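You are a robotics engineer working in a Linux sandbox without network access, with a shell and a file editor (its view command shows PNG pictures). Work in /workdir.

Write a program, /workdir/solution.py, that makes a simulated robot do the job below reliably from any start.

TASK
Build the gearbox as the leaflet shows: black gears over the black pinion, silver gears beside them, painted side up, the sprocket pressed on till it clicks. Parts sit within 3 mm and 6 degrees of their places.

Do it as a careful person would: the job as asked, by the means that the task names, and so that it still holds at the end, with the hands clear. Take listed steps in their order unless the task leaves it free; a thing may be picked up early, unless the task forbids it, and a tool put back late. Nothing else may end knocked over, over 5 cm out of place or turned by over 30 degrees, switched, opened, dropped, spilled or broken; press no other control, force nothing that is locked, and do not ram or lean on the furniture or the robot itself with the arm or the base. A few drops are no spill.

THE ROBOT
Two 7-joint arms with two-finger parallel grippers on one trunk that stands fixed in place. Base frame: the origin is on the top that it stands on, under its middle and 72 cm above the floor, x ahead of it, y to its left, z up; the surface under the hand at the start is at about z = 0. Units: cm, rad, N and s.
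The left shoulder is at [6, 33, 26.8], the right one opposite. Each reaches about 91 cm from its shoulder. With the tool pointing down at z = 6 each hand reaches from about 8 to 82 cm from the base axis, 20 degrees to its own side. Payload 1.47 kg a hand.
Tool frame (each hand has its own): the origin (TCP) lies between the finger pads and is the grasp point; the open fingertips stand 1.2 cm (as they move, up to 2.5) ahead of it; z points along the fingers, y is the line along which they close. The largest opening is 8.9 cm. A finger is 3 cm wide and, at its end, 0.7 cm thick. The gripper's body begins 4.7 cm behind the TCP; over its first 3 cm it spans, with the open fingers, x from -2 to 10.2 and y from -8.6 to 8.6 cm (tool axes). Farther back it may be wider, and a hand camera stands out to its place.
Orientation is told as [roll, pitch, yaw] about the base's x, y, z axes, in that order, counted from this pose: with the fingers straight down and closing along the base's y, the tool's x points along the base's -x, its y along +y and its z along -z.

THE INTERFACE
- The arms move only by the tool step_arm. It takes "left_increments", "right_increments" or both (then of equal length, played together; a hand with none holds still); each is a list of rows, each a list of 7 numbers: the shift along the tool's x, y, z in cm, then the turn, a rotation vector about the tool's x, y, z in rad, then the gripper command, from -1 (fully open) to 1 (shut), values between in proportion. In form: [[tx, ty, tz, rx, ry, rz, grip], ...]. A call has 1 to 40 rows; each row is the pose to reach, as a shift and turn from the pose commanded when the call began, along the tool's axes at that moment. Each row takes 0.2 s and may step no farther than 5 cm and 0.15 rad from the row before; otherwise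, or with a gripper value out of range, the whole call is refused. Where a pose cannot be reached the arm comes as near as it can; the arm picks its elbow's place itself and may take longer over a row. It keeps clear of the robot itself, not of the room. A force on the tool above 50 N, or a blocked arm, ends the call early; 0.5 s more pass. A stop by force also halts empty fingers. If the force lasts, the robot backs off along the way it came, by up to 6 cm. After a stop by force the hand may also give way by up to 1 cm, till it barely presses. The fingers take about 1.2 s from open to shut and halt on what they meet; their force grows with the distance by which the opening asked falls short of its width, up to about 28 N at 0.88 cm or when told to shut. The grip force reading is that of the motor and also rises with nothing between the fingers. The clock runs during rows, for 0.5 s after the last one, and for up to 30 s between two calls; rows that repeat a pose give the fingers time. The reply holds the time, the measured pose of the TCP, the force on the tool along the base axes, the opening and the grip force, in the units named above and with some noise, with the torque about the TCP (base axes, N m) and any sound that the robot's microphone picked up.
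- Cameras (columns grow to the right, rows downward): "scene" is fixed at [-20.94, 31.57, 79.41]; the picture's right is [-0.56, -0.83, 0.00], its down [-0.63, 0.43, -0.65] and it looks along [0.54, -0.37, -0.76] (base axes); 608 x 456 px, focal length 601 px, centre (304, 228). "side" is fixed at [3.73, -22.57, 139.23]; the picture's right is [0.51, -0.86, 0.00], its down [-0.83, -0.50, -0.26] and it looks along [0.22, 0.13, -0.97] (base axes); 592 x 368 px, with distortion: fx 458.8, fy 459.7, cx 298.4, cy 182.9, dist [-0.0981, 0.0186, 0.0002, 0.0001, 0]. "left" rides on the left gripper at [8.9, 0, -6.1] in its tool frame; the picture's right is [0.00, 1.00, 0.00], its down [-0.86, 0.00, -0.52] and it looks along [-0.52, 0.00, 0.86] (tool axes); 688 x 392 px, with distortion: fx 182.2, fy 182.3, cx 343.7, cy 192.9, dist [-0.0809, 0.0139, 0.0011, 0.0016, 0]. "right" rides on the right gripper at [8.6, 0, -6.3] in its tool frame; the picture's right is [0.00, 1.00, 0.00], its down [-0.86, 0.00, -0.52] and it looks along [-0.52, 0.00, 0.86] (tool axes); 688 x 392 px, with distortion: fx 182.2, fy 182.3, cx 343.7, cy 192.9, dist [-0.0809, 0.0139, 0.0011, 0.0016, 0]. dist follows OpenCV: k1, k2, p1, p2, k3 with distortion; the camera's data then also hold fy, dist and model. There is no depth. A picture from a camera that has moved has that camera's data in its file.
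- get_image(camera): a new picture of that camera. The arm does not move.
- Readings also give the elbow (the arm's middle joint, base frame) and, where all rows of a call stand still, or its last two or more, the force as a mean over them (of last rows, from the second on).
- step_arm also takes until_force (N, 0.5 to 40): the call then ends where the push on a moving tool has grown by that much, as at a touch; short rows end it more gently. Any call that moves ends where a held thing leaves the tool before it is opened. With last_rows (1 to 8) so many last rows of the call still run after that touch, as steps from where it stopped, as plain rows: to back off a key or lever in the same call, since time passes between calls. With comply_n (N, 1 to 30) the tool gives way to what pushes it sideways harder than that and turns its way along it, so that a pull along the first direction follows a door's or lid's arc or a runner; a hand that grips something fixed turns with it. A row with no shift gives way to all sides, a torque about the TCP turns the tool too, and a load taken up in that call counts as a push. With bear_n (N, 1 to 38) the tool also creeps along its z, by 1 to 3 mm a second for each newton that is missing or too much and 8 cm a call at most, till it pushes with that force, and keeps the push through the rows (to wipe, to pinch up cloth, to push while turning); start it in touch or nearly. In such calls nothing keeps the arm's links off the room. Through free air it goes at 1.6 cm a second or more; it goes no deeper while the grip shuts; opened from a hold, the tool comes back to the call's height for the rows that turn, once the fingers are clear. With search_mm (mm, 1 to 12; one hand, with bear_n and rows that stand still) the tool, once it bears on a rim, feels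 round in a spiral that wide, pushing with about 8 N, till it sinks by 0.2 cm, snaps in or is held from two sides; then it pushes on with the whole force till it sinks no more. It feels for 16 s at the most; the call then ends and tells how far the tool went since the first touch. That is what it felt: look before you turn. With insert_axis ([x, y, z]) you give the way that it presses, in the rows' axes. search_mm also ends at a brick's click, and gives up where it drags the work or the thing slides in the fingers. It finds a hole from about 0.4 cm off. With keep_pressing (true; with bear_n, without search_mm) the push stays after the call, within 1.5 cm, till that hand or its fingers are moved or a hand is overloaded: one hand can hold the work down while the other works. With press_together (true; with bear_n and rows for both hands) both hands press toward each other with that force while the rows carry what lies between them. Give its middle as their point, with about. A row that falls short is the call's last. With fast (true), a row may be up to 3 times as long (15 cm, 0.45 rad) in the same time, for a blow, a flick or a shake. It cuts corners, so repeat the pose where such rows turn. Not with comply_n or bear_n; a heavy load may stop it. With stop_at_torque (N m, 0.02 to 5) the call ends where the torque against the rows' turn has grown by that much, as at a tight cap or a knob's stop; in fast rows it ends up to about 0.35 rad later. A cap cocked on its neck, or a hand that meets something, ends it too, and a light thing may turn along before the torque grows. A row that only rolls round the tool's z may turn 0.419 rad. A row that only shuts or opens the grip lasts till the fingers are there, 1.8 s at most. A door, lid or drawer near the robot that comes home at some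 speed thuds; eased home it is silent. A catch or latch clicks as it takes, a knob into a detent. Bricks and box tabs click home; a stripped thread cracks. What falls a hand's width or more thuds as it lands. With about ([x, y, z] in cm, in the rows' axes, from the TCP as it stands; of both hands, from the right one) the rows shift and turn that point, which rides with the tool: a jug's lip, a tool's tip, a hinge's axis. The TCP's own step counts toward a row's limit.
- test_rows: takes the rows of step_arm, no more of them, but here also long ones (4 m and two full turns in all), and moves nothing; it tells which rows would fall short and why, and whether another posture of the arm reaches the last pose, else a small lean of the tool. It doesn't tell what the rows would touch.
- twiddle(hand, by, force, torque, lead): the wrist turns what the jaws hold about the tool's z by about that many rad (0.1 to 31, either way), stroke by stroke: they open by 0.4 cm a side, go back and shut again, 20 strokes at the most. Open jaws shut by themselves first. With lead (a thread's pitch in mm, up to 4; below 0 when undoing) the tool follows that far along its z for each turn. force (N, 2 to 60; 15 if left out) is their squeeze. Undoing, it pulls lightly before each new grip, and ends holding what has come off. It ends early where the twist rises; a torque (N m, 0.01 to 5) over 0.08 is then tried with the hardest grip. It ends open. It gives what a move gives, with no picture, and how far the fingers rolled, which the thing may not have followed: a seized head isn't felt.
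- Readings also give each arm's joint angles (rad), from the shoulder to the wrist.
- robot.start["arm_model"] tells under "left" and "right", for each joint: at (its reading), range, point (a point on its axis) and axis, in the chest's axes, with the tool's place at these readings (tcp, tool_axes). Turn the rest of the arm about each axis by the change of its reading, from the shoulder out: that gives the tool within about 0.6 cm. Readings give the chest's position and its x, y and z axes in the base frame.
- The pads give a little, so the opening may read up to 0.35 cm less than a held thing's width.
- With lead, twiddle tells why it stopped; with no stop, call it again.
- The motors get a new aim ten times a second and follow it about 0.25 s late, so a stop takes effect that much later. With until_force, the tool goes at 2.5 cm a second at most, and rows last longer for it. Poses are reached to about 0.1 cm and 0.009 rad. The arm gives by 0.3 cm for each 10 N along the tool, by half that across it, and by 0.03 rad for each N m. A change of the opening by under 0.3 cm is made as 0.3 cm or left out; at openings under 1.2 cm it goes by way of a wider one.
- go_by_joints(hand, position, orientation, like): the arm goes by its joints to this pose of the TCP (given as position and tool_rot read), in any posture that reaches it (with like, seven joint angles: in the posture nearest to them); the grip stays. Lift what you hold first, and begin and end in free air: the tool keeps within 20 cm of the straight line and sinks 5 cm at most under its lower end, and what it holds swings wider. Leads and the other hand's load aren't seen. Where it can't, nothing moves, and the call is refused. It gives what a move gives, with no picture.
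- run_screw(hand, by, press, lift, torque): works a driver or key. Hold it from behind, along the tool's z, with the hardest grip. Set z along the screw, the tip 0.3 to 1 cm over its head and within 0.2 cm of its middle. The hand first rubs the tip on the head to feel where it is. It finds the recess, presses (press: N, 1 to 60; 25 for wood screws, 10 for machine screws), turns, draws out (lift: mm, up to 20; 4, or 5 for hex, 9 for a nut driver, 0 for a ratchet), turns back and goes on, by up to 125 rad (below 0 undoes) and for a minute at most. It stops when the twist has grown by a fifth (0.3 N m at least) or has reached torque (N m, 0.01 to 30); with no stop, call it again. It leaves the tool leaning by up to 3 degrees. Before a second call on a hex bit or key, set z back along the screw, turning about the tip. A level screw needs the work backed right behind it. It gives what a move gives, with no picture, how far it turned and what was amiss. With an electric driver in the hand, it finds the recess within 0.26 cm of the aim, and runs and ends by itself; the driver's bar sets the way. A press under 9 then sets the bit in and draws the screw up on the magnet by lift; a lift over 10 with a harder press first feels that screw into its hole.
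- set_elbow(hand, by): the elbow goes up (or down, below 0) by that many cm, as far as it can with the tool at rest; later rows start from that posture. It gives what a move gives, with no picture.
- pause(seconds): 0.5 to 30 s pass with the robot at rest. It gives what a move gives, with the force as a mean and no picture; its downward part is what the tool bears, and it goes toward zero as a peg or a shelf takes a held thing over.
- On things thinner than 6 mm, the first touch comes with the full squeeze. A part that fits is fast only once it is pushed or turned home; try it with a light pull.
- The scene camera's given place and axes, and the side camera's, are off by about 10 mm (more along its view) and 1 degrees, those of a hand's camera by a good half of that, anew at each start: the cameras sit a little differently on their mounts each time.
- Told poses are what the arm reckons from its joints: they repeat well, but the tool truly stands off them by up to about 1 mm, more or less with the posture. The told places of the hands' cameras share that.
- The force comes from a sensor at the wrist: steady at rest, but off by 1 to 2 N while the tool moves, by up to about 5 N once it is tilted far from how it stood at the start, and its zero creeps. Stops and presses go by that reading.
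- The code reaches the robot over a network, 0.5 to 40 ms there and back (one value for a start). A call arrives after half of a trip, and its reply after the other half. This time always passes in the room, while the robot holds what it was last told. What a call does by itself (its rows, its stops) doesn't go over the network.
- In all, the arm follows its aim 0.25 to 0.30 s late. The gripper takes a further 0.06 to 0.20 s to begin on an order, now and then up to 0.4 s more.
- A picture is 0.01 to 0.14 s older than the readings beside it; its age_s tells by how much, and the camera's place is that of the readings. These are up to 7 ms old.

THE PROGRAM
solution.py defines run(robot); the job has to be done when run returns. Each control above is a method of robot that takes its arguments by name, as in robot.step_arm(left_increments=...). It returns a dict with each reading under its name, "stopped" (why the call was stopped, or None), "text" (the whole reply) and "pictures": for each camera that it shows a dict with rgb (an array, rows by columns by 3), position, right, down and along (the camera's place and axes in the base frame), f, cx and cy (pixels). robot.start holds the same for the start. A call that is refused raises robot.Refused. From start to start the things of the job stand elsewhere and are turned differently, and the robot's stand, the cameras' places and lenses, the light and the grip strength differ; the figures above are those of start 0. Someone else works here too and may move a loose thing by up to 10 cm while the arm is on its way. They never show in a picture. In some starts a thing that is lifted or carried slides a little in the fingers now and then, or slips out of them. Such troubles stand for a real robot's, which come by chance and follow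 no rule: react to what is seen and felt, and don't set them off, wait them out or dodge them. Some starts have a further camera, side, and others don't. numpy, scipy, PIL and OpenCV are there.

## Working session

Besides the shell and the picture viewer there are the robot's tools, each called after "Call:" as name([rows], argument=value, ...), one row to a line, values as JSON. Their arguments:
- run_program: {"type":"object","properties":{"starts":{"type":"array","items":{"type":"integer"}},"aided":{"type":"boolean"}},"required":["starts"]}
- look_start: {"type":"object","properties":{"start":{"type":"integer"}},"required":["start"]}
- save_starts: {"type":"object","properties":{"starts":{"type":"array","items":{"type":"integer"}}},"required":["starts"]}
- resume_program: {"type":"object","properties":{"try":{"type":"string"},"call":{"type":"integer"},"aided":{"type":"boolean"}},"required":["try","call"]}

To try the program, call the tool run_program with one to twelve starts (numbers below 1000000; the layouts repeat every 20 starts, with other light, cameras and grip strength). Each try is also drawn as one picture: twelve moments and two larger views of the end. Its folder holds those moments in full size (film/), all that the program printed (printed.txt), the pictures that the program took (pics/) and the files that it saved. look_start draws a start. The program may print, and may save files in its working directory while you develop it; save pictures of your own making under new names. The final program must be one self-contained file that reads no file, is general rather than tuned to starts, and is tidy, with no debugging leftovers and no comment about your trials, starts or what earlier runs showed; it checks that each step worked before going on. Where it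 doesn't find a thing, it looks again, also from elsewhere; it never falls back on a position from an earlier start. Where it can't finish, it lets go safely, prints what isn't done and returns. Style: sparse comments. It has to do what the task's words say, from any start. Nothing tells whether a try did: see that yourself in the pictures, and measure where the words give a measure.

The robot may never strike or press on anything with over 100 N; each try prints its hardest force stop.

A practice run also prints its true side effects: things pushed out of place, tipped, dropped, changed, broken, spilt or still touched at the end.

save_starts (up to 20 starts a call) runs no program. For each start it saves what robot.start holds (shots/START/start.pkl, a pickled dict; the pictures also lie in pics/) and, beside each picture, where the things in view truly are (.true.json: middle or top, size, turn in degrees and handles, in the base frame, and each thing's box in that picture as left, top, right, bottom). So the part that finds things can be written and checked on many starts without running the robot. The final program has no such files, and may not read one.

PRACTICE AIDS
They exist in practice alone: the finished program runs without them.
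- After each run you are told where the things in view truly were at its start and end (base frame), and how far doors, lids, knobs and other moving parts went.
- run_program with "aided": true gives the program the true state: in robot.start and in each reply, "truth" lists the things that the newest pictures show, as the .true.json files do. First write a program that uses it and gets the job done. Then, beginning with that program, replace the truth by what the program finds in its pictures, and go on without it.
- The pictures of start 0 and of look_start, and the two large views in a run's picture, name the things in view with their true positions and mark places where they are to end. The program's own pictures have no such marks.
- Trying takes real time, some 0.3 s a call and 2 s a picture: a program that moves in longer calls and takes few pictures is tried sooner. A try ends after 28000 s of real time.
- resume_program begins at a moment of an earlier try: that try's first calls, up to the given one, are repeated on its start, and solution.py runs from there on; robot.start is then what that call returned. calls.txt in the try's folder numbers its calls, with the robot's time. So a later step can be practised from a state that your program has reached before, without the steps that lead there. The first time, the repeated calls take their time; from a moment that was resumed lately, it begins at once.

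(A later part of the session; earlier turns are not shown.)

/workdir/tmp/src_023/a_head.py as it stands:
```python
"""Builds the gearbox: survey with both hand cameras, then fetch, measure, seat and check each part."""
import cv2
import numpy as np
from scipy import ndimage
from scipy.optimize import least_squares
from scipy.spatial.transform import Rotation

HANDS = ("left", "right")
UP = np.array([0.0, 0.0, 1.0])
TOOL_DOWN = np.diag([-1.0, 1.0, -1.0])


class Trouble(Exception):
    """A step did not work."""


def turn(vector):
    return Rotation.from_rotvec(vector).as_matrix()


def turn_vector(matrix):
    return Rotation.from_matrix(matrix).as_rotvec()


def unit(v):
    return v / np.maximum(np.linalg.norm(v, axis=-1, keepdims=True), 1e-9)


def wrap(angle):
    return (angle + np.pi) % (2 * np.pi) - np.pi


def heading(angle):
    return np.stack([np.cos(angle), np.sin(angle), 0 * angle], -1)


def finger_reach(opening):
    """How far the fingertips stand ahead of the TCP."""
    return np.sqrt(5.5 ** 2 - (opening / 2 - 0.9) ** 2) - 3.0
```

```bash
cd /workdir && cat src/h_job.py
```

```text
# ---------------------------------------------------------------- the job

# In the leaflet's order: the part, its place along the case's axis, and the height of its foot in the case.
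STEPS = [("pinion shaft", PINION_AT, 1.0), ("plain shaft", 0.0, 1.0), ("red silver gear", 0.0, 3.0),
         *[(f"{paint} {body} gear", along, foot) for paint, foot in (("yellow", 4.4), ("blue", 5.8), ("green", 7.2))
           for body, along in (("black", PINION_AT), ("silver", 0.0))],
         ("spacer", PINION_AT, 8.6), ("spacer", 0.0, 8.6), *[("dowel", along, 8.4) for along in POSTS_AT],
         ("shift drum", DRUM_AT, 1.0), ("bridge", 0.0, 9.4), ("bearing", PINION_AT, 9.7), ("bearing", 0.0, 9.7),
         ("sprocket", 0.0, 10.6)]
SHAFTS = ("pinion shaft", "plain shaft", "shift drum")
# Where the right hand looks from (x, y, yaw in degrees); the left hand mirrors it.
SURVEY = [(25, -18, 0), (23, -43, -90), (42, -40, -90), (30, -28, -90), (42, -16, -90), (26, -4, -90), (40, 8, -90),
          (44, -4, -180), (22, -12, -180), (44, -28, -180), (31, -44, -180)]
TABLE = ((8.0, -58.0), (60.0, 58.0))
PRESS = [8, 16, 24, 30, 35, 39, 41]
PROBES = [np.zeros(3)] + [radius * heading(angle) for radius, count in ((0.14, 6), (0.28, 10))
                          for angle in np.arange(count) * 2 * np.pi / count]


class Job:
    def __init__(self, robot):
        self.arms = [Arm(robot, hand) for hand in HANDS]
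        self.arm = self.held = self.bias = self.case = self.board = None
        self.loose, self.built, self.fixtures, self.racks, self.hints = [], [], [], [], []
        self.last_seen, self.clicked, self.setbacks = {}, False, 0

    def use(self, arm):
        for other in self.arms:
            if other is not arm:
                other.park()
        self.arm = arm

    # ------------------------------------------------------------ looking

    def sweep(self, arm, shift=0.0):
        self.use(arm)
        arm.set_opening(8.8)
        views = []
        for x, y, yaw in SURVEY[::-1] if arm.last_joint > 0 else SURVEY:
            arm.travel(np.array([x + shift, -arm.side * (y + shift)]), tool_axes(-arm.side * np.radians(yaw)))
            views.append(arm.look())
        return views

    def survey(self):
        """Calibrates both cameras and finds the board and all that is on and round it."""
        views = []
        for arm in self.arms:
            own = self.sweep(arm)
            calibrate(arm.mount, own)
            arm.gain = wood_gain(own)
            for view in own:
                view.gain = arm.gain
            views += own
        finder = Finder(views, *TABLE)
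        things = finder.find(["case"] + [name for name, _, _ in STEPS])
        if not any(thing.name == "case" for thing in things):
            raise Trouble("the case is not found")
        self.board, self.hints, self.fixtures = finder.board, finder.hints, fixtures(things)
        self.case = next(thing for thing in things if thing.name == "case")
        self.loose = [thing for thing in things if thing is not self.case]
        self.racks = [thing.pose[0][:2] for thing in things if thing.name in RACKED]

    def seated(self, name, along, foot):
        place, axes = self.case.pose
        return Thing(name, (place + axes @ [along, 0, foot], axes))

    def known(self):
        return [self.case] + self.loose + [self.seated(*step) for step in self.built]

    def room(self, without=None):
        return Room(self.board, self.fixtures + [b for t in self.known() if t is not without for b in blocks_of(t)])

    def stands(self, arm, spot):
        """Poses from which an arm sees a spot, in the order of its wrist's twist."""
        axes = np.array([tool_axes(yaw) for yaw in np.arange(12) * np.pi / 6])
        places = np.r_[spot[:2], TRAVEL_Z] - 3 * axes[:, :, 0]
        places[:, 0] = np.clip(places[:, 0], 18, self.board.middle[0] + 13 - 6 * np.maximum(axes[:, 0, 0], 0))
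        out = (places - arm.base) * [1, 1, 0]
        places += unit(out) * np.maximum(23 - np.linalg.norm(out, axis=1, keepdims=True), 0)
        poses = [pose for pose, strain in zip(zip(places, axes), arm.strain(places, axes)) if strain < 3]
        return sorted(poses, key=lambda pose: arm.polar(*pose)[3])

    def look_round(self, spot):
        """Pictures of a spot from three sides."""
        arm = max(self.arms, key=lambda arm: len(self.stands(arm, spot)) + 1.5 * (arm is self.arm))
        self.use(arm)
        arm.set_opening(8.8)
        poses, views = self.stands(arm, spot)[::-1 if arm.last_joint > 0 else 1], []
        for choice in np.array_split(np.arange(len(poses)), 3):
            pose = next((poses[i] for i in np.roll(choice, -(len(choice) // 2)) if arm.can_reach(*poses[i])), None)
            if pose:
                arm.travel(*pose)
                views.append(arm.look())
        return views

    def search_near(self, name, spot):
        views = self.look_round(spot)
        finder = Finder(views, spot[:2] - 16, spot[:2] + 16, self.board, self.known(), self.racks)
        found = finder.find([name])
        self.loose += found
        return bool(found)

    def search_hints(self, name):
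        return any(self.search_near(name, hint.middle) for hint in [h for h in self.hints if h.name == name][:2])

    def search(self, name):
        """Looks for a part round where it was last, then all over the table."""
        if self.setbacks % 4 < 3:
            if self.search_near(name, self.last_seen[name]) if name in self.last_seen else self.search_hints(name):
                return
        views = [view for arm in self.arms for view in self.sweep(arm, np.random.uniform(-2, 2))]
        self.loose = []
        finder = Finder(views, *TABLE, self.board, self.known(), self.racks)
        self.loose, self.hints = finder.find([step[0] for step in STEPS[len(self.built):]]), finder.hints
        if not (any(thing.name == name for thing in self.loose) or self.search_hints(name)):
            raise Trouble("it is not found")

    def locate_case(self, view):
        """Measures the case anew; returns how far it has moved."""
        shape, (place, axes) = SHAPES["lugs"], self.case.pose
        lugs = verify("lugs", [view], self.case.pose, 0.6, anywhere=True)
        if lugs.score < 0.35:
            plan = Plan([view], place[:2] - 24, place[:2] + 24, CASE_RIM)
            sightings = [verify("lugs", [view], (np.r_[spot, place[2]], turned), 0.6, anywhere=True)
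                         for turned in (turn(angle * UP) @ axes for angle in span(0.6, 0.04))
                         for spot, _ in plan.peaks(plan.likeness(shape, turned), 2)]
            lugs = max(sightings + [lugs], key=lambda thing: thing.score)
        pose, explained = refine(shape, [view], lugs.pose, np.eye(3), [UP])
        note("case", pose[0], turn_vector(pose[1])[2] - np.pi / 2, lugs.score, explained)
        if explained < 0.3:
            raise Trouble("the case is not found again")
        self.case.pose = pose
        return np.linalg.norm(pose[0] - place) + 8 * np.linalg.norm(pose[1][:, 0] - axes[:, 0])

    # ------------------------------------------------------------ handling

    def choose(self, name):
        """The part of this name that is easiest to take, and how."""
        things = [thing for thing in self.loose if thing.name == name]
        options = [(grasp.cost + 0.6 * (grasp.arm is not self.arm) + np.random.uniform(0, self.setbacks), thing, grasp)
                   for thing in things for square in (True, False)
                   for grasp in plan_grasps(thing, self.room(thing), self.arms, square)
                   if name != "bridge" or self.can_turn_bridge(thing, grasp)]
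        refused = []
        for cost, thing, grasp in sorted(options, key=lambda option: option[0]):
            if len(refused) < 30 and not any(map(grasp.resembles, refused)):
                self.use(grasp.arm)
                if grasp.arm.can_reach(grasp.place, grasp.axes):
                    note("grasp", name, thing.middle, np.degrees(thing.tilt), grasp.arm.hand, cost, grasp.place,
                         grasp.arm.polar(grasp.place, grasp.axes), grasp.square)
                    return thing, grasp
                refused.append(grasp)
        self.forget(things[0])
        raise Stuck("no way to take it is found")

    def can_turn_bridge(self, bridge, grasp):
        place, axes = self.case.pose
        return grasp.arm.strain(place[None] + 14 * UP, (axes @ bridge.pose[1].T @ grasp.axes)[None])[0] < np.inf

    def forget(self, thing):
        self.loose.remove(thing)
        self.last_seen[thing.name] = thing.middle

    def last_look(self, thing):
        """The part's pose as the hand over it sees it."""
        view = self.arm.look()
        if clarity(view, thing.shape, thing.pose) < 0.25:
            return thing.pose
        seen = verify(thing.name, [view], thing.pose, 0.9)
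        oblong = thing.name == "bridge" or thing.name in SHAFTS and thing.tilt > 1
        pose, explained = refine(thing.shape, [view], seen.pose, np.eye(3)[:2], [UP] * oblong)
        note("last look", pose[0] - thing.pose[0], seen.score, explained)
        if seen.score < 0.25:
            raise Trouble("it is no longer where it was")
        return pose

    def pick(self, thing, grasp):
        arm, (width, _, _, tips) = grasp.arm, grasp.grip
        self.forget(thing)
        arm.set_opening(width + SPARE)
        arm.travel(grasp.place, grasp.axes)
        above = max(2.0, thing.points[:, 2].max() + 3.6 - grasp.place[2])
        if arm.to_height(grasp.place[2] + above, step=2.0, touch=10):
            raise Trouble("the hand met something on its way down")
        arm.blend(10)
        pose = self.last_look(thing)
        change = pose[1] @ thing.pose[1].T
        place = pose[0] + change @ (grasp.place - thing.pose[0])
        arm.go(place + above * UP, change @ grasp.axes)
        if arm.go(place, step=0.4, touch=5):
            if arm.place[2] > place[2] + 0.35:
                raise Trouble("the fingers met something beside it")
            arm.to_height(arm.place[2] + 0.12)
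        arm.work_fingers(0.0)
        note("grip", arm.opening, arm.force, arm.place - place)
        if not -0.35 - 0.12 * width * (not grasp.square) < arm.opening - width < 0.3:
            raise Trouble("the fingers did not close on it as they should")
        arm.least_opening = arm.opening - 0.35
        foot, frame = (pose[0] - arm.place) @ arm.axes, arm.axes.T @ pose[1]
        gripped = (foot + tips * frame[:, 2]) * [1, 0, 1]
        if thing.name != "bridge":
            frame = turn(np.cross(frame[:, 2], unit(frame[:, 2] * [1, 0, 1]))) @ frame
        self.held = Thing(thing.name, (gripped - tips * frame[:, 2], frame))
        self.bias = self.held_shift(arm.look())
        arm.to_height(arm.aim[0][2] + 2.4, step=0.6, loaded=True)

    def carried(self, place, axes):
        """The held part, were the tool at this pose."""
        return Thing(self.held.name, (place + axes @ self.held.pose[0], axes @ self.held.pose[1]))

    def carrying_height(self, axes):
        return max(TRAVEL_Z, 15.0 - self.carried(np.zeros(3), axes).points[:, 2].min())

    def release(self, spare=SPARE):
        arm = self.arm
        self.last_seen[self.held.name] = self.carried(arm.place, arm.axes).middle
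        self.held = None
        arm.work_fingers(arm.opening + spare)
        arm.to_height(arm.aim[0][2] + 2.0, step=0.7, loaded=True)

    def set_down(self):
        """Lays the held part on a free spot of the board, as nearly upright as the room allows."""
        arm, room, axis = self.arm, self.room(), self.held.pose[1][:, 2]
        spots, merit = room.free_spots(30)
        leans = wrap(np.arctan2(axis[0], -axis[2]) + np.arange(48) * np.pi / 24)
        options = lattice(range(len(spots)), np.arange(8) * np.pi / 4, np.unique(leans.clip(LEAST_LEAN, MOST_LEAN)))
        which = np.int32(options[:, 0])
        axes = np.array([tool_axes(yaw, (0, lean, 0)) for _, yaw, lean in options])
        points = np.einsum("nij,mj->nmi", axes, self.held.points[::3])
        wanted = spots[which] - np.c_[points.mean(1)[:, :2], points[..., 2].min(1)]
        places, cost = room.fit_hand(wanted, axes, arm.opening)
        cost += (room.strain(arm, places, axes) + settling(self.held.name, (axes @ axis)[:, 2], (places - wanted)[:, 2])
                 + 20 * (room.gaps(places[:, None] + points, (1,))[0] < -0.1) - 2 * merit[which]
                 + 3 * abs(options[:, 2]) + 0.03 * np.linalg.norm(places - arm.place, axis=1))
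        arm.to_height(max(self.carrying_height(arm.axes), arm.aim[0][2]))
        best = next((i for i in np.argsort(cost)[:30] if cost[i] < np.inf and arm.can_reach(places[i], axes[i])), None)
        if best is None:
            raise Stuck("no place to lay it down is found")
        note("set down", places[best], np.degrees(options[best, 1:]), "tilt",
             np.degrees(np.arccos(np.clip((axes[best] @ axis)[2], -1, 1))), "drop", (places - wanted)[best, 2], cost[best])
        arm.travel(places[best], axes[best], max(self.carrying_height(axes[best]), arm.aim[0][2]))
        if not arm.to_height(places[best, 2] + 2.0, step=2.0, touch=6):
            arm.to_height(places[best, 2] - 0.8, step=0.2, touch=3)
        self.release()

    def held_shift(self, view):
        """How far the held part seems to sit from where it is thought to be, along the tool's axes."""
        thing, axes = self.carried(view.tcp, view.tool_axes), view.tool_axes
        pose, explained = refine(thing.shape, [view], thing.pose, axes.T[:2])
        free, _ = refine(thing.shape, [view], pose, axes.T, [axes[:, 1]])
        note("held", self.held.pose[0], "fit", (pose[0] - thing.pose[0]) @ axes, explained, "free",
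             (free[0] - thing.pose[0]) @ axes, np.degrees(turn_vector(free[1] @ thing.pose[1].T) @ axes[:, 1]))
        return (pose[0] - thing.pose[0]) @ axes

    def measure_held(self, view):
        """Corrects the held part's place in the hand by a picture."""
        shift = self.held_shift(view)
        slide = shift[0] - self.bias[0]
        self.held.pose = self.held.pose[0] + [slide * (abs(slide) > 0.25), shift[1], 0], self.held.pose[1]

    def working_axes(self):
        """The tool's axes over the case: fingers down, closing across the row of shafts."""
        place, frame = self.case.pose
        return min((frame @ tool_axes(yaw) for yaw in (0, np.pi)),
                   key=lambda axes: abs(self.arm.polar(place, axes)[3] - 2.4))

    def tool_for(self, along, foot):
        """The tool's pose that holds the part upright with its foot at a place in the case."""
        place, frame = self.case.pose
        if self.held.name == "bridge":
            axes = frame @ self.held.pose[1].T
        else:
            axes = self.working_axes()
            axes = turn(np.cross(axes @ self.held.pose[1][:, 2], UP)) @ axes
        return place + frame @ [along, 0, foot] - axes @ self.held.pose[0], axes

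    def foot_height(self):
        return self.carried(self.arm.place, self.arm.axes).pose[0][2] - self.case.pose[0][2]

    def bring(self, along, mouth):
        """Carries the part to just over its seat, measuring the case and the part on the way."""
        arm = self.arm
        for _ in range(3):
            place, axes = self.tool_for(along, mouth + 1.2)
            height = max(self.carrying_height(axes), place[2])
            arm.travel(place, axes, height)
            view = arm.look()
            if self.locate_case(view) < 1.0:
                break
        if height > place[2] + 3:
            place, axes = self.tool_for(along, mouth + 1.2)
            arm.go(np.r_[place[:2], height], axes)
            if arm.go(place, step=2.0, touch=8):
                raise Trouble("it met something over its seat")
            arm.blend(10)
            view = arm.look()
            self.locate_case(view)
        self.measure_held(view)
        arm.go(*self.tool_for(along, mouth + 0.5), step=1.0)

    def thread(self, along, goal, enough, force):
        """Lowers the part toward the goal till it is below enough; where it is stopped, tries round about."""
        arm = self.arm
        for probe in PROBES:
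            place, axes = self.tool_for(along, goal)
            arm.go(np.r_[(place + probe)[:2], arm.aim[0][2]], axes, step=0.5)
            before = arm.place - place
            touched = arm.go(place + probe, step=0.2, touch=force)
            note("thread", probe[:2], before[:2], (arm.place - place)[:2], self.foot_height(), touched, arm.force)
            if not touched or self.foot_height() < enough:
                return
            arm.to_height(arm.place[2] + 0.35, step=0.5)
        raise Trouble("it does not go into its seat")

    def insert(self, name, along, home):
        """Puts the held part into its seat, as far as it goes while held."""
        arm, shaft_top = self.arm, 10.4 if along else 11.8
        self.bring(along, 2.7 if name in SHAFTS else 9.4 if name == "dowel" else 11.8 if name == "bridge" else shaft_top)
        if name in SHAFTS:
            self.thread(along, home - 0.3, home + 0.9, 7)
        elif name == "dowel":
            self.thread(along, 8.8, 9.35, 2)
            note("dowel held", arm.press([4, 7, 8]) - arm.place[2], self.foot_height())
        elif name == "bearing":
            self.thread(along, home + 0.1, 10.3 if along else 10.8, 4)
        elif name == "sprocket":
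            self.thread(along, home, 11.2, 3)
            arm.press(PRESS, self.hear_click)
            note("sprocket", self.foot_height(), self.clicked)
        else:
            palm_clear = 12.3 - 4.7 - self.held.pose[0][2]
            self.thread(along, max(home - 0.2, palm_clear), max(home + 0.5, 9.6), 7)
        self.release()

    def hear_click(self):
        self.clicked |= any(line.startswith("heard") and ("snap" in line or "click" in line)
                            for line in self.arm.text.splitlines())
        return self.clicked

    def push_home(self, name, along, home, forces):
        """Presses on a part's top with the fingertips; returns how far it still stands above its place."""
        arm, spread = self.arm, 0.0 if name == "dowel" else 1.7 if name in ("spacer", "sprocket") else 2.0
        top = self.seated(name, along, home).pose[0] + (SHAPES[name].height + finger_reach(spread)) * UP
        axes = self.working_axes()
        if np.linalg.norm(arm.aim[0][:2] - top[:2]) > 2:
            arm.travel(top, axes)
        arm.go(np.r_[top[:2], max(arm.aim[0][2], top[2] + 2.2)], axes, step=1.0)
        arm.work_fingers(spread)
        if not arm.go(top - 0.35 * UP, step=0.15, touch=2):
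            raise Trouble("the fingertips do not feel it in its seat")
        first = arm.place[2] - top[2]
        rise = arm.press(forces, lambda: name == "sprocket" and self.hear_click()) - top[2]
        note("pressed", first, rise, arm.place - top)
        arm.to_height(top[2] + 2.5, step=1.0, loaded=True)
        return rise

    def inspect(self, name, along, home):
        """Looks at a seat from the side; returns how far the part stands above its place, or None if it is missing."""
        arm, rises = self.arm, np.arange(-0.3, 1.0 if name in RACKED else 12.0 - home, 0.05)
        for aside in (6, -5):
            across = self.case.pose[1][:, 1] * np.sign(self.case.pose[1][0, 1])
            arm.travel(self.seated(name, along, home).pose[0] + aside * across, self.working_axes(), TRAVEL_Z + 1)
            view = arm.look()
            self.locate_case(view)
            thing = self.seated(name, along, home)
            scores = scan(thing.shape, [view], thing.pose, rises[:, None] * UP)
            note("inspect", name, rises[scores.argmax()], scores.max())
            if scores.max() > (0.16 if name in SHAFTS else 0.28):
                return rises[scores.argmax()]
        return None

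    def finish(self, name, along, home):
        """Presses a part home where it needs that, and makes sure that it is there."""
        if name == "dowel":
            if all(self.push_home(name, along, home, PRESS) > 0.15 for _ in range(2)):
                raise Trouble("it does not go home")
            return
        if name == "bearing" or name == "sprocket" and not self.clicked:
            self.push_home(name, along, home, PRESS)
        for _ in range(3):
            rise = self.inspect(name, along, home)
            if name == "sprocket" and self.clicked:
                return
            if rise is None:
                raise Trouble("it is not seen in its seat")
            if rise < 0.25 or name in SHAFTS:
                return
            self.push_home(name, along, home, PRESS if name in ("bearing", "sprocket") else [5, 10, 15])
        raise Trouble("it does not go home")

    def let_go(self, stuck):
        """Ends a failed attempt with an empty hand, clear of the work."""
        arm = self.arm
        for _ in range(3):
            try:
                if self.held and not arm.least_opening:
                    self.last_seen[self.held.name], self.held = self.carried(arm.place, arm.axes).middle, None
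                if not self.held and arm.grip > 0.99 and arm.opening > 0.3:
                    arm.work_fingers(arm.opening + SPARE)
                if stuck:
                    arm.reset()
                if self.held:
                    self.set_down()
                if arm.aim[0][2] < TRAVEL_Z:
                    arm.to_height(TRAVEL_Z, step=2.0)
                return
            except Trouble as trouble:
                print(f"While letting go: {trouble}")
                stuck = isinstance(trouble, Stuck)
        if self.held:
            arm.to_height(2.0, step=0.4, touch=3)
            self.release()

    def lost_at_seat(self, name, along, home):
        """Whether the part left the hand right over its seat."""
        seat = self.seated(name, along, home).pose[0]
        return name in self.last_seen and np.linalg.norm((self.last_seen[name] - seat)[:2]) < 1.0

    def install(self, name, along, home):
        self.last_seen.pop(name, None)
        for self.setbacks in range(10):
            try:
                if not self.lost_at_seat(name, along, home) or self.inspect(name, along, home) is None:
                    self.fetch(name)
                    self.insert(name, along, home)
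                self.finish(name, along, home)
                self.built.append((name, along, home))
                return
            except Trouble as trouble:
                print(f"{name}: {trouble}")
                self.let_go(isinstance(trouble, Stuck))
        raise Trouble(f"the {name} could not be fitted")

    def fetch(self, name):
        """Takes a part squarely, after laying it down anew where it cannot be taken so."""
        for _ in range(5):
            if not any(thing.name == name for thing in self.loose):
                self.search(name)
            thing, grasp = self.choose(name)
            self.pick(thing, grasp)
            if grasp.square:
                return
            self.set_down()
        raise Trouble("it does not come to lie level")


def run(robot):
    job = Job(robot)
    try:
        job.survey()
        for step in STEPS:
            job.install(*step)
    except Trouble as trouble:
        print(f"Stopped: {trouble}. Not done:", ", ".join(step[0] for step in STEPS[len(job.built):]))
    for arm in job.arms:
        with suppress(Trouble):
            arm.park()
```

```bash
cd /workdir && cat src/a_head.py src/f_arm.py src/g_grasp.py
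```

```text
"""Builds the gearbox: survey with both hand cameras, then fetch, measure, seat and check each part."""
from contextlib import suppress

import cv2
import numpy as np
from scipy import ndimage
from scipy.optimize import least_squares
from scipy.spatial.transform import Rotation

HANDS = ("left", "right")
UP = np.array([0.0, 0.0, 1.0])
TOOL_DOWN = np.diag([-1.0, 1.0, -1.0])


class Trouble(Exception):
    """A step did not work."""


def turn(vector):
    return Rotation.from_rotvec(vector).as_matrix()


def turn_vector(matrix):
    return Rotation.from_matrix(matrix).as_rotvec()


def unit(v):
    return v / np.maximum(np.linalg.norm(v, axis=-1, keepdims=True), 1e-9)


def wrap(angle):
    return (angle + np.pi) % (2 * np.pi) - np.pi


def heading(angle):
    return np.stack([np.cos(angle), np.sin(angle), 0 * angle], -1)


def finger_reach(opening):
    """How far the fingertips stand ahead of the TCP."""
    return np.sqrt(5.5 ** 2 - (opening / 2 - 0.9) ** 2) - 3.0



# ---------------------------------------------------------------- the arms

TRAVEL_Z = 18.0


class Stuck(Trouble):
    """The arm does not get where it is to go."""


def tool_axes(yaw, lean=(0.0, 0.0, 0.0)):
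    return turn(yaw * UP) @ TOOL_DOWN @ turn(lean)


def yaw_and_lean(axes):
    pivot = np.cross(-UP, axes[:, 2])
    level = turn(-unit(pivot) * np.arctan2(np.linalg.norm(pivot), -axes[2, 2])) @ axes
    return np.arctan2(-level[1, 0], -level[0, 0]), turn_vector(level.T @ axes)


class Arm:
    """One arm with its gripper and camera."""

    def __init__(self, robot, hand):
        self.robot, self.hand = robot, hand
        self.side = 1 if hand == "left" else -1
        self.base = np.array([6.0, 33.0 * self.side, 0.0])
        self.read(robot.start)
        self.resync()
        self.mount = Mount(robot.start["pictures"][hand], self.place, self.axes, self.base)
        self.gain, self.grip, self.least_opening = None, -1.0, None

    def read(self, reply):
        self.place = np.array(reply[f"{self.hand}_position"], float)
        self.axes = Rotation.from_euler("xyz", reply[f"{self.hand}_tool_rot"]).as_matrix() @ TOOL_DOWN
        self.force = np.array(reply[f"{self.hand}_contact_force"], float)
        self.opening = reply[f"{self.hand}_opening"]
        self.last_joint = reply[f"{self.hand}_joint angles"][6]
        self.text = reply["text"]

    def resync(self):
        self.aim, self.doubt = (self.place, self.axes), 1.0

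    def look(self):
        view = View(self.robot.get_image(camera=self.hand)["pictures"][self.hand], self.mount, self.opening)
        view.gain = self.gain
        return view

    def polar(self, place, axes):
        """Distance and bearing from the arm's base, height, twist of the wrist (0 to 2 pi) and lean."""
        x, y, z = place - self.base
        yaw, lean = yaw_and_lean(axes)
        bearing = np.arctan2(y, x)
        return np.r_[np.hypot(x, y), bearing, z, self.side * (yaw - bearing) % (2 * np.pi), lean]

    def route(self, place, axes, step):
        """Poses from the aim to a goal, round the arm's base and by the way that the wrist can turn."""
        start, goal = self.polar(*self.aim), self.polar(place, axes)
        start[3] = np.pi + self.last_joint + wrap(start[3] - np.pi - self.last_joint)
        change = goal - start
        length = np.linalg.norm(change[:3] * [1, max(start[0], goal[0]), 1])
        angle = abs(change[1] + self.side * change[3]) + np.linalg.norm(change[4:])
        count = int(max(length / step, angle / 0.14)) + 1
        return [(self.base + q[0] * heading(q[1]) + q[2] * UP, tool_axes(q[1] + self.side * q[3], q[4:]))
                for q in start + change * np.arange(1, count + 1)[:, None] / count]

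    def rows(self, poses):
        origin, frame = self.aim
        return {f"{self.hand}_increments": [[*map(float, (place - origin) @ frame),
                                             *map(float, turn_vector(frame.T @ axes)), self.grip]
                                            for place, axes in poses]}

    def go(self, place, axes=None, step=4.0, hold=1, touch=None, loaded=False):
        """Moves the tool; with touch (N), tells whether a touch ended the move."""
        place, axes = np.array(place, float), self.aim[1] if axes is None else axes
        poses = self.route(place, axes, step)
        while poses:
            part, poses = poses[:34], poses[34:]
            try:
                reply = self.robot.step_arm(**self.rows(part + part[-1:] * (0 if poses else hold)),
                                            **({"until_force": touch} if touch else {}))
            except self.robot.Refused as refusal:
                raise Stuck(f"a move was refused: {refusal}") from refusal
            self.read(reply)
            distance, self.aim = np.linalg.norm(part[-1][0] - self.aim[0]), part[-1]
            stopped, short = reply["stopped"] or "", "out of reach" in self.text
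            if stopped or short:
                self.resync()
            elif not (poses or loaded or touch):
                self.blend(distance)
            if self.least_opening and (self.opening < self.least_opening or "left the tool" in stopped):
                self.least_opening = None
                raise Trouble("it slipped out of the fingers")
            if "left the tool" in stopped:
                poses = self.route(place, axes, step)
            elif short or stopped and not touch:
                raise Stuck(f"the {self.hand} arm was stopped: {stopped or 'out of reach'}")
            elif stopped:
                return True
        return False

    def blend(self, distance):
        """Draws the reckoned aim toward the measured pose, the more the farther the tool went."""
        self.doubt += 0.3 + (distance / 10) ** 2
        share = self.doubt / (self.doubt + 1)
        self.doubt *= 1 - share
        place, axes = self.aim
        self.aim = place + share * (self.place - place), turn(share * turn_vector(self.axes @ axes.T)) @ axes

    def to_height(self, z, **options):
        return self.go(np.r_[self.aim[0][:2], z], **options)

    def travel(self, place, axes, height=TRAVEL_Z):
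        """Rises clear of the work and moves to above a place."""
        if self.aim[0][2] < height - 0.3:
            self.to_height(height)
        self.go(np.r_[place[:2], height], axes)

    def can_reach(self, place, axes):
        """Asks the robot whether it can travel to above a pose and go down to it."""
        heights = np.linspace(TRAVEL_Z, place[2], 7)[1:]
        poses = self.route(np.r_[place[:2], TRAVEL_Z], axes, 4.0)[::-2][::-1]
        poses += [(np.r_[place[:2], z], axes) for z in heights]
        try:
            return "every row is in reach" in self.robot.test_rows(**self.rows(poses))["text"]
        except self.robot.Refused:
            return False

    def wrist(self, places, axes):
        """For poses (n x 3, n x 3 x 3): the rear end of the hand and the joint beside it."""
        along = axes[:, :, 2]
        rear = places - 24.7 * along
        out = unit((rear - self.base) * [1, 1, 0])
        return rear, rear - 7.6 * unit(out - along * (out * along).sum(1, keepdims=True))

    def strain(self, places, axes):
        """For poses: little where the arm is at ease, more near its limits, infinite beyond."""
        rear, joint = self.wrist(places, axes)
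        reach = np.linalg.norm(joint - self.base - 26.8 * UP, axis=1)
        yaw, ends = np.arctan2(-axes[:, 1, 0], -axes[:, 0, 0]), (rear - self.base, places - self.base)
        twists = [self.side * (yaw - np.arctan2(v[:, 1], v[:, 0])) % (2 * np.pi) for v in ends]
        room = np.min([(reach - 14.8) / 4, (63.0 - reach) / 4] + [(2.7 - abs(t - np.pi)) / 0.5 for t in twists]
                      + [(np.hypot(v[:, 0], v[:, 1]) - least) / 4 for v, least in zip(ends, (19, 14))], 0)
        return np.where(room > 0, 2 * np.maximum(1 - room, 0) + 0.02 * reach + 0.3 * abs(twists[0] - 2.4), np.inf)

    def set_opening(self, opening):
        """Takes effect with the next move."""
        self.grip, self.least_opening = float(np.clip(1 - opening / 4.44, -1, 1)), None

    def work_fingers(self, opening):
        self.set_opening(opening)
        self.go(self.aim[0], hold=4, loaded=True)

    def park(self):
        place = np.array([36.0, 46.0 * self.side, 34.0])
        if np.linalg.norm(self.place - place) > 2:
            try:
                self.to_height(max(24.0, self.aim[0][2]))
                self.go(place, tool_axes(self.side * np.pi / 2))
            except Stuck:
                self.reset()
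                self.go(place, tool_axes(self.side * np.pi / 2))

    def reset(self):
        """Brings the arm back to a plain posture, high over the table."""
        with suppress(Trouble):
            self.to_height(max(28.0, self.aim[0][2]), step=2.0)
        bearing = -self.side * np.clip(-self.side * self.polar(*self.aim)[1], -0.3, 0.7)
        place = self.base + 35 * heading(bearing) + 34 * UP
        with suppress(self.robot.Refused):
            self.read(self.robot.go_by_joints(
                hand=self.hand, position=place.tolist(), orientation=[0.0, 0.0, float(wrap(bearing + 2.4 * self.side))],
                like=[float(-self.side * bearing), -0.3, 0.0, 2.2, 0.0, 1.2, 2.4 - np.pi]))
            self.resync()

    def press(self, forces, done=lambda: False):
        """Pushes straight down in steps of force, steering against the arm's give so that the work does not slide.

        Returns the height that the tool got down to.
        """
        spot, aim = self.place[:2], self.aim[0].copy()
        out, zero = unit(spot - self.base[:2]), self.force.copy()
        for wanted in forces:
            felt = self.force - zero
            aim[:2] += 0.4 * (spot - self.place[:2]) + 0.02 * felt[:2] - 0.016 * out * (wanted - felt[2])
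            aim[2] -= (wanted - felt[2]) / 21
            self.go(aim, step=0.15, hold=2, loaded=True)
            if done():
                break
        depth = self.place[2]
        self.go(np.r_[spot, depth], step=0.4, loaded=True)
        return depth


# ---------------------------------------------------------------- room for the hand

# Width across the grip, the stretch of the part's axis that has this width, and where the fingertips belong.
GRIPS = {f"{paint} {body} gear": (width, 0.0, 1.05, 0.17) for (paint, body), width in GEAR_WIDTHS.items()}
GRIPS.update({"spacer": (2.2, 0.0, 0.7, 0.14), "bearing": (3.2, 0.0, 0.9, 0.35), "sprocket": (2.6, 0.63, 1.1, 0.76),
              "dowel": (0.8, 0.0, 2.2, 1.3), "pinion shaft": (1.4, 3.3, 9.4, 7.1), "plain shaft": (1.4, 2.0, 9.4, 7.4),
              "shift drum": (3.2, 1.7, 7.8, 5.8), "bridge": (4.3, 0.0, 0.9, -0.3)})
SPROCKET_TEETH = (5.5, 0.1, 0.6, 0.3)
SPARE = 1.2
FINGER_HALF = 1.5
# Leans of the tool about its closing line; above 0 the camera goes up.
PICK_LEANS = np.radians([0, 10, -10, 18, -18, 26, -26, -32, 35, 45, 52, 58])
LEAST_LEAN, MOST_LEAN = np.radians([-46, 58])


def box(middle, axes, half, top):
    corners = lattice([-half[0], half[0]], [-half[1], half[1]], [0]) @ axes.T + middle
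    return np.c_[corners[:, :2], np.full(4, top)]


def fixtures(things):
    """The rack, the dowel block and the sticks, placed by what they hold."""
    blocks, case = [], next(thing for thing in things if thing.name == "case")
    for names, half, top in ((("pinion shaft", "plain shaft", "shift drum"), 2.3, 3.5), (("dowel",), 1.6, 2.9)):
        held = [box(t.pose[0], case.pose[1], (half, half), top) for t in things if t.name in names and t.tilt < 0.1]
        if held:
            blocks.append(np.concatenate(held))
    for place, axes in (thing.pose for thing in things if thing.name == "bridge"):
        blocks += [box(place + along * axes[:, 0], axes, (0.6, 3.0), place[2]) for along in (5.4, -5.7)]
    return blocks


def blocks_of(thing):
    place, axes = thing.pose
    solids = [np.r_[low, high] for low, high, _, _ in thing.shape.solids]
    if thing.name == "case":
        lugs = sorted(LUGS, key=lambda lug: np.arctan2(lug[1], lug[0]))
        corners = [ring(0.4, 2.6, 0.945 * x, 0.905 * y) for x, y in lugs]
        solids = solids[2:] + [np.r_[corners[i - 1], corner] for i, corner in enumerate(corners)]
        solids += [np.concatenate(corners) * [1, 1, 0] + 0.8 * UP] + [ring(1.0, 9.4, along) for along in POSTS_AT]
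        solids += [box(np.array([along, 0, 0]), np.eye(3), (0.5, 2.8), 5.5) for along in POSTS_AT]
    return [place + points @ axes.T for points in solids]


def hand_points(opening):
    """Points on the underside of the hand, in the tool's axes: (fingertips, the rest)."""
    reach, half = finger_reach(opening), opening / 2
    tips = [(x, side * (half + y), reach - back) for side in (-1, 1) for x in span(FINGER_HALF, 0.5)
            for y, back in ((0, 0), (0.35, 0), (0.7, 0), (1.1, 1.2))]
    rest = [(x * width, side * (half + y), z) for side in (-1, 1) for x in span(1, 0.5) for width, y, z in (
        (1.5, 1.6, reach - 2.2), (1.8, 2.1, reach - 3.2), (1.9, 2.7, reach - 4.2), (2.0, 3.5, -3.2), (2.0, 4.2, -4.7))]
    body = [lattice(span(2, 1), span(5, 1), [-4.7]), lattice(np.arange(3.2, 10.3), span(3, 1), [-4.7]),
            lattice(span(2.8, 1.4), span(5.2, 1.3), [-7.7]), lattice([-6.8, -5.4, -4], span(1.5, 1.5), [-10.5, -15]),
            *(ring(5.2, z)[::2] for z in (-11, -16, -20))]
    return np.array(tips), np.concatenate([np.array(rest)] + body)


class Room:
    """The heights of what stands on the table, grown sideways by a few margins."""
    LOW, SIZE, PER_CM = np.array([-15.0, -80.0]), (480, 800), 5
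    MARGINS = (0.0, 0.4, 0.8, 1.6, 3.0)

    def __init__(self, board, blocks):
        self.board = board
        bases = [ring(radius, top, 6, y) for y in (-33, 33) for radius, top in ((6.5, 2.5), (5.2, 30))]
        blocks = blocks + bases + [box(board.middle, board.axes, board.half, BOARD_TOP)]
        heights = np.zeros(self.SIZE, np.float32)
        for points in sorted(blocks, key=lambda block: block[:, 2].max()):
            corners = np.int32(((points[:, :2] - self.LOW)[:, ::-1] * self.PER_CM * 16).round())
            cv2.fillConvexPoly(heights, cv2.convexHull(corners), float(points[:, 2].max()), cv2.LINE_8, 4)
        sizes = (2 * round(margin * self.PER_CM) + 1 for margin in self.MARGINS)
        self.heights = [cv2.dilate(heights, cv2.getStructuringElement(cv2.MORPH_ELLIPSE, (n, n))) for n in sizes]

    def gaps(self, points, margins=(0,)):
        """For each margin, the least height of the points (n x m x 3) over what lies under them."""
        cells = np.clip(np.int32(((points[..., :2] - self.LOW) * self.PER_CM).round()), 0, np.array(self.SIZE) - 1)
        return [(points[..., 2] - self.heights[i][cells[..., 0], cells[..., 1]]).min(1) for i in margins]

    def venture(self, points):
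        """The cost of reaching past the board's sides and far edge, where things stand that are not mapped."""
        beyond = self.board.outside(points) - 0.3 * points[..., 2]
        beyond = np.where(points[..., 0] > self.board.middle[0] - 8, beyond, 0).max(1).clip(0)
        return 1.5 * beyond + np.maximum(beyond - 4, 0) ** 2

    def fit_hand(self, places, axes, width):
        """Lifts poses till the fingertips clear what is under them; returns them and how tight the room is."""
        def carried(points):
            return places[:, None] + np.einsum("nij,mj->nmi", axes, points)

        tips, rest = (np.concatenate(pair) for pair in zip(hand_points(width + SPARE), hand_points(width)))
        places = places + np.maximum(0.1 - self.gaps(carried(tips))[0], 0)[:, None] * UP
        tips, rest = carried(tips), carried(rest)
        tight = [gap < -0.05 for gap in self.gaps(tips, (1, 2, 3))]
        close = [gap < 0.4 for gap in self.gaps(rest, (1, 2, 3, 4))]
        cost = np.dot([2.0, 1.0, 0.3], tight) + np.dot([4.0, 2.0, 0.7], close[1:])
        cost += self.venture(np.concatenate([tips, rest], 1))
        return places, np.where(close[0], np.inf, cost)

    def strain(self, arm, places, axes):
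        """The arm's strain in these poses; infinite where its wrist would come down on something."""
        bowl = np.r_[ring(2, -6)[::7], ring(5, -4)[::2]]
        points = np.concatenate([middle[:, None] + bowl for middle in arm.wrist(places, axes)], 1)
        return np.where(self.gaps(points, (4,))[0] > 1, arm.strain(places, axes) + self.venture(points), np.inf)

    def free_spots(self, count):
        """Places on the board that are far from everything else."""
        grid = plan_grid(self.LOW, self.LOW + (np.array(self.SIZE) - 0.5) / self.PER_CM, self.PER_CM, BOARD_TOP)
        low, tall = (ndimage.distance_transform_edt(free) / self.PER_CM for free in (
            abs(self.heights[0] - BOARD_TOP) < 0.1, self.heights[0] < 6))
        merit = (np.minimum(low, 7) + 0.1 * np.minimum(tall, 14))[::10, ::10].ravel()
        best = np.argsort(-merit)[:count]
        return grid[::10, ::10].reshape(-1, 3)[best], merit[best]


class Grasp:
    """A way to take a part; a square one lets it go straight to its seat."""

    def __init__(self, arm, place, axes, grip, square, cost):
        self.arm, self.place, self.axes, self.grip, self.square, self.cost = arm, place, axes, grip, square, cost

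    def resembles(self, other):
        return (self.arm is other.arm and np.linalg.norm(self.place - other.place) < 2
                and np.allclose(self.axes, other.axes, atol=0.05))


def yaws_for(thing):
    """The tool's yaws at which the fingers close across the part."""
    if thing.name == "bridge":
        across = thing.pose[1][:, 0]
    elif abs(np.sin(thing.tilt)) > 0.1:
        across = thing.pose[1][:, 2]
    else:
        return np.arange(24) * np.pi / 12
    return np.arctan2(across[1], across[0]) + np.array([0, np.pi])


def settling(name, rise, drop):
    """The cost of letting a part go from this height, with its axis rising this steeply (1 when upright)."""
    tilt = np.arccos(np.clip(abs(rise) if name in TWO_SIDED else rise, -1, 1))
    if name in RACKED:
        toppling = np.maximum(tilt - (0.2 if name == "dowel" else 0.02), 0)
        return np.minimum(15 * tilt + 200 * toppling, 16 + 10 * abs(tilt - np.pi / 2)) + 15 * drop
    # A disc falls flat, stays on its rim, or falls on its face.
    return 8 * tilt + 10 * (tilt > 1.05) + 20 * (tilt > 1.68) + 6 * drop


def laying_cost(thing, places, axes, width):
    """For each way to hold a part, how well it can then be laid down upright on a bare board."""
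    leans = np.linspace(LEAST_LEAN, MOST_LEAN, 53)
    ups = np.stack([np.sin(leans), 0 * leans, -np.cos(leans)])
    part = (np.einsum("nij,nmi->nmj", axes, thing.points[::3] - places[:, None]) @ ups).min(1)
    tips, rest = ((points @ ups).min(0) for points in hand_points(width))
    drop = np.maximum(part - np.minimum(tips - 0.1, rest - 0.5), 0)
    return (settling(thing.name, (thing.pose[1][:, 2] @ axes) @ ups, drop) + 3 * abs(leans)).min(1)


def plan_grasps(thing, room, arms, square):
    """The ways to take a part, either squarely or only so as to lay it down better."""
    if square and thing.tilt > 0.06:
        return []
    grip = SPROCKET_TEETH if thing.name == "sprocket" and not square else GRIPS[thing.name]
    (width, low, high, tips), foot, axis = grip, thing.pose[0], thing.pose[1][:, 2]
    options = lattice(yaws_for(thing), [0] if square else PICK_LEANS, span(1.5, 0.25))
    _, lean, offset = options.T
    axes = np.array([tool_axes(yaw, (0, tilt, 0)) for yaw, tilt, _ in options])
    centre = foot + (tips + 0.3 if thing.name in RACKED else (low + high) / 2) * axis
    anchor = foot + tips * axis if square else centre + 0.7 * axes[:, :, 2]
    wanted = anchor + offset[:, None] * axes[:, :, 0] - finger_reach(width) * axes[:, :, 2]
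    places, cost = room.fit_hand(wanted, axes, width)
    stretch = np.einsum("nij,nmi->nmj", axes, foot + np.linspace(low, high, 31)[:, None] * axis - places[:, None])
    bite = np.minimum(FINGER_HALF - abs(stretch[..., 0]), finger_reach(width) - stretch[..., 2]).max(1)
    cost += 5 * abs(lean) + 25 * np.maximum(0.5 - bite, 0) + 2 * np.maximum(0.8 - bite, 0)
    cost += 4 * abs(offset) if square else 12 + abs(offset) + laying_cost(thing, places, axes, width)
    cost[bite < (0.3 if square else 0.1)] = np.inf
    return [Grasp(arm, places[i], axes[i], grip, square, total) for arm in arms
            for i, total in enumerate(cost + room.strain(arm, places, axes)) if total < np.inf]
```

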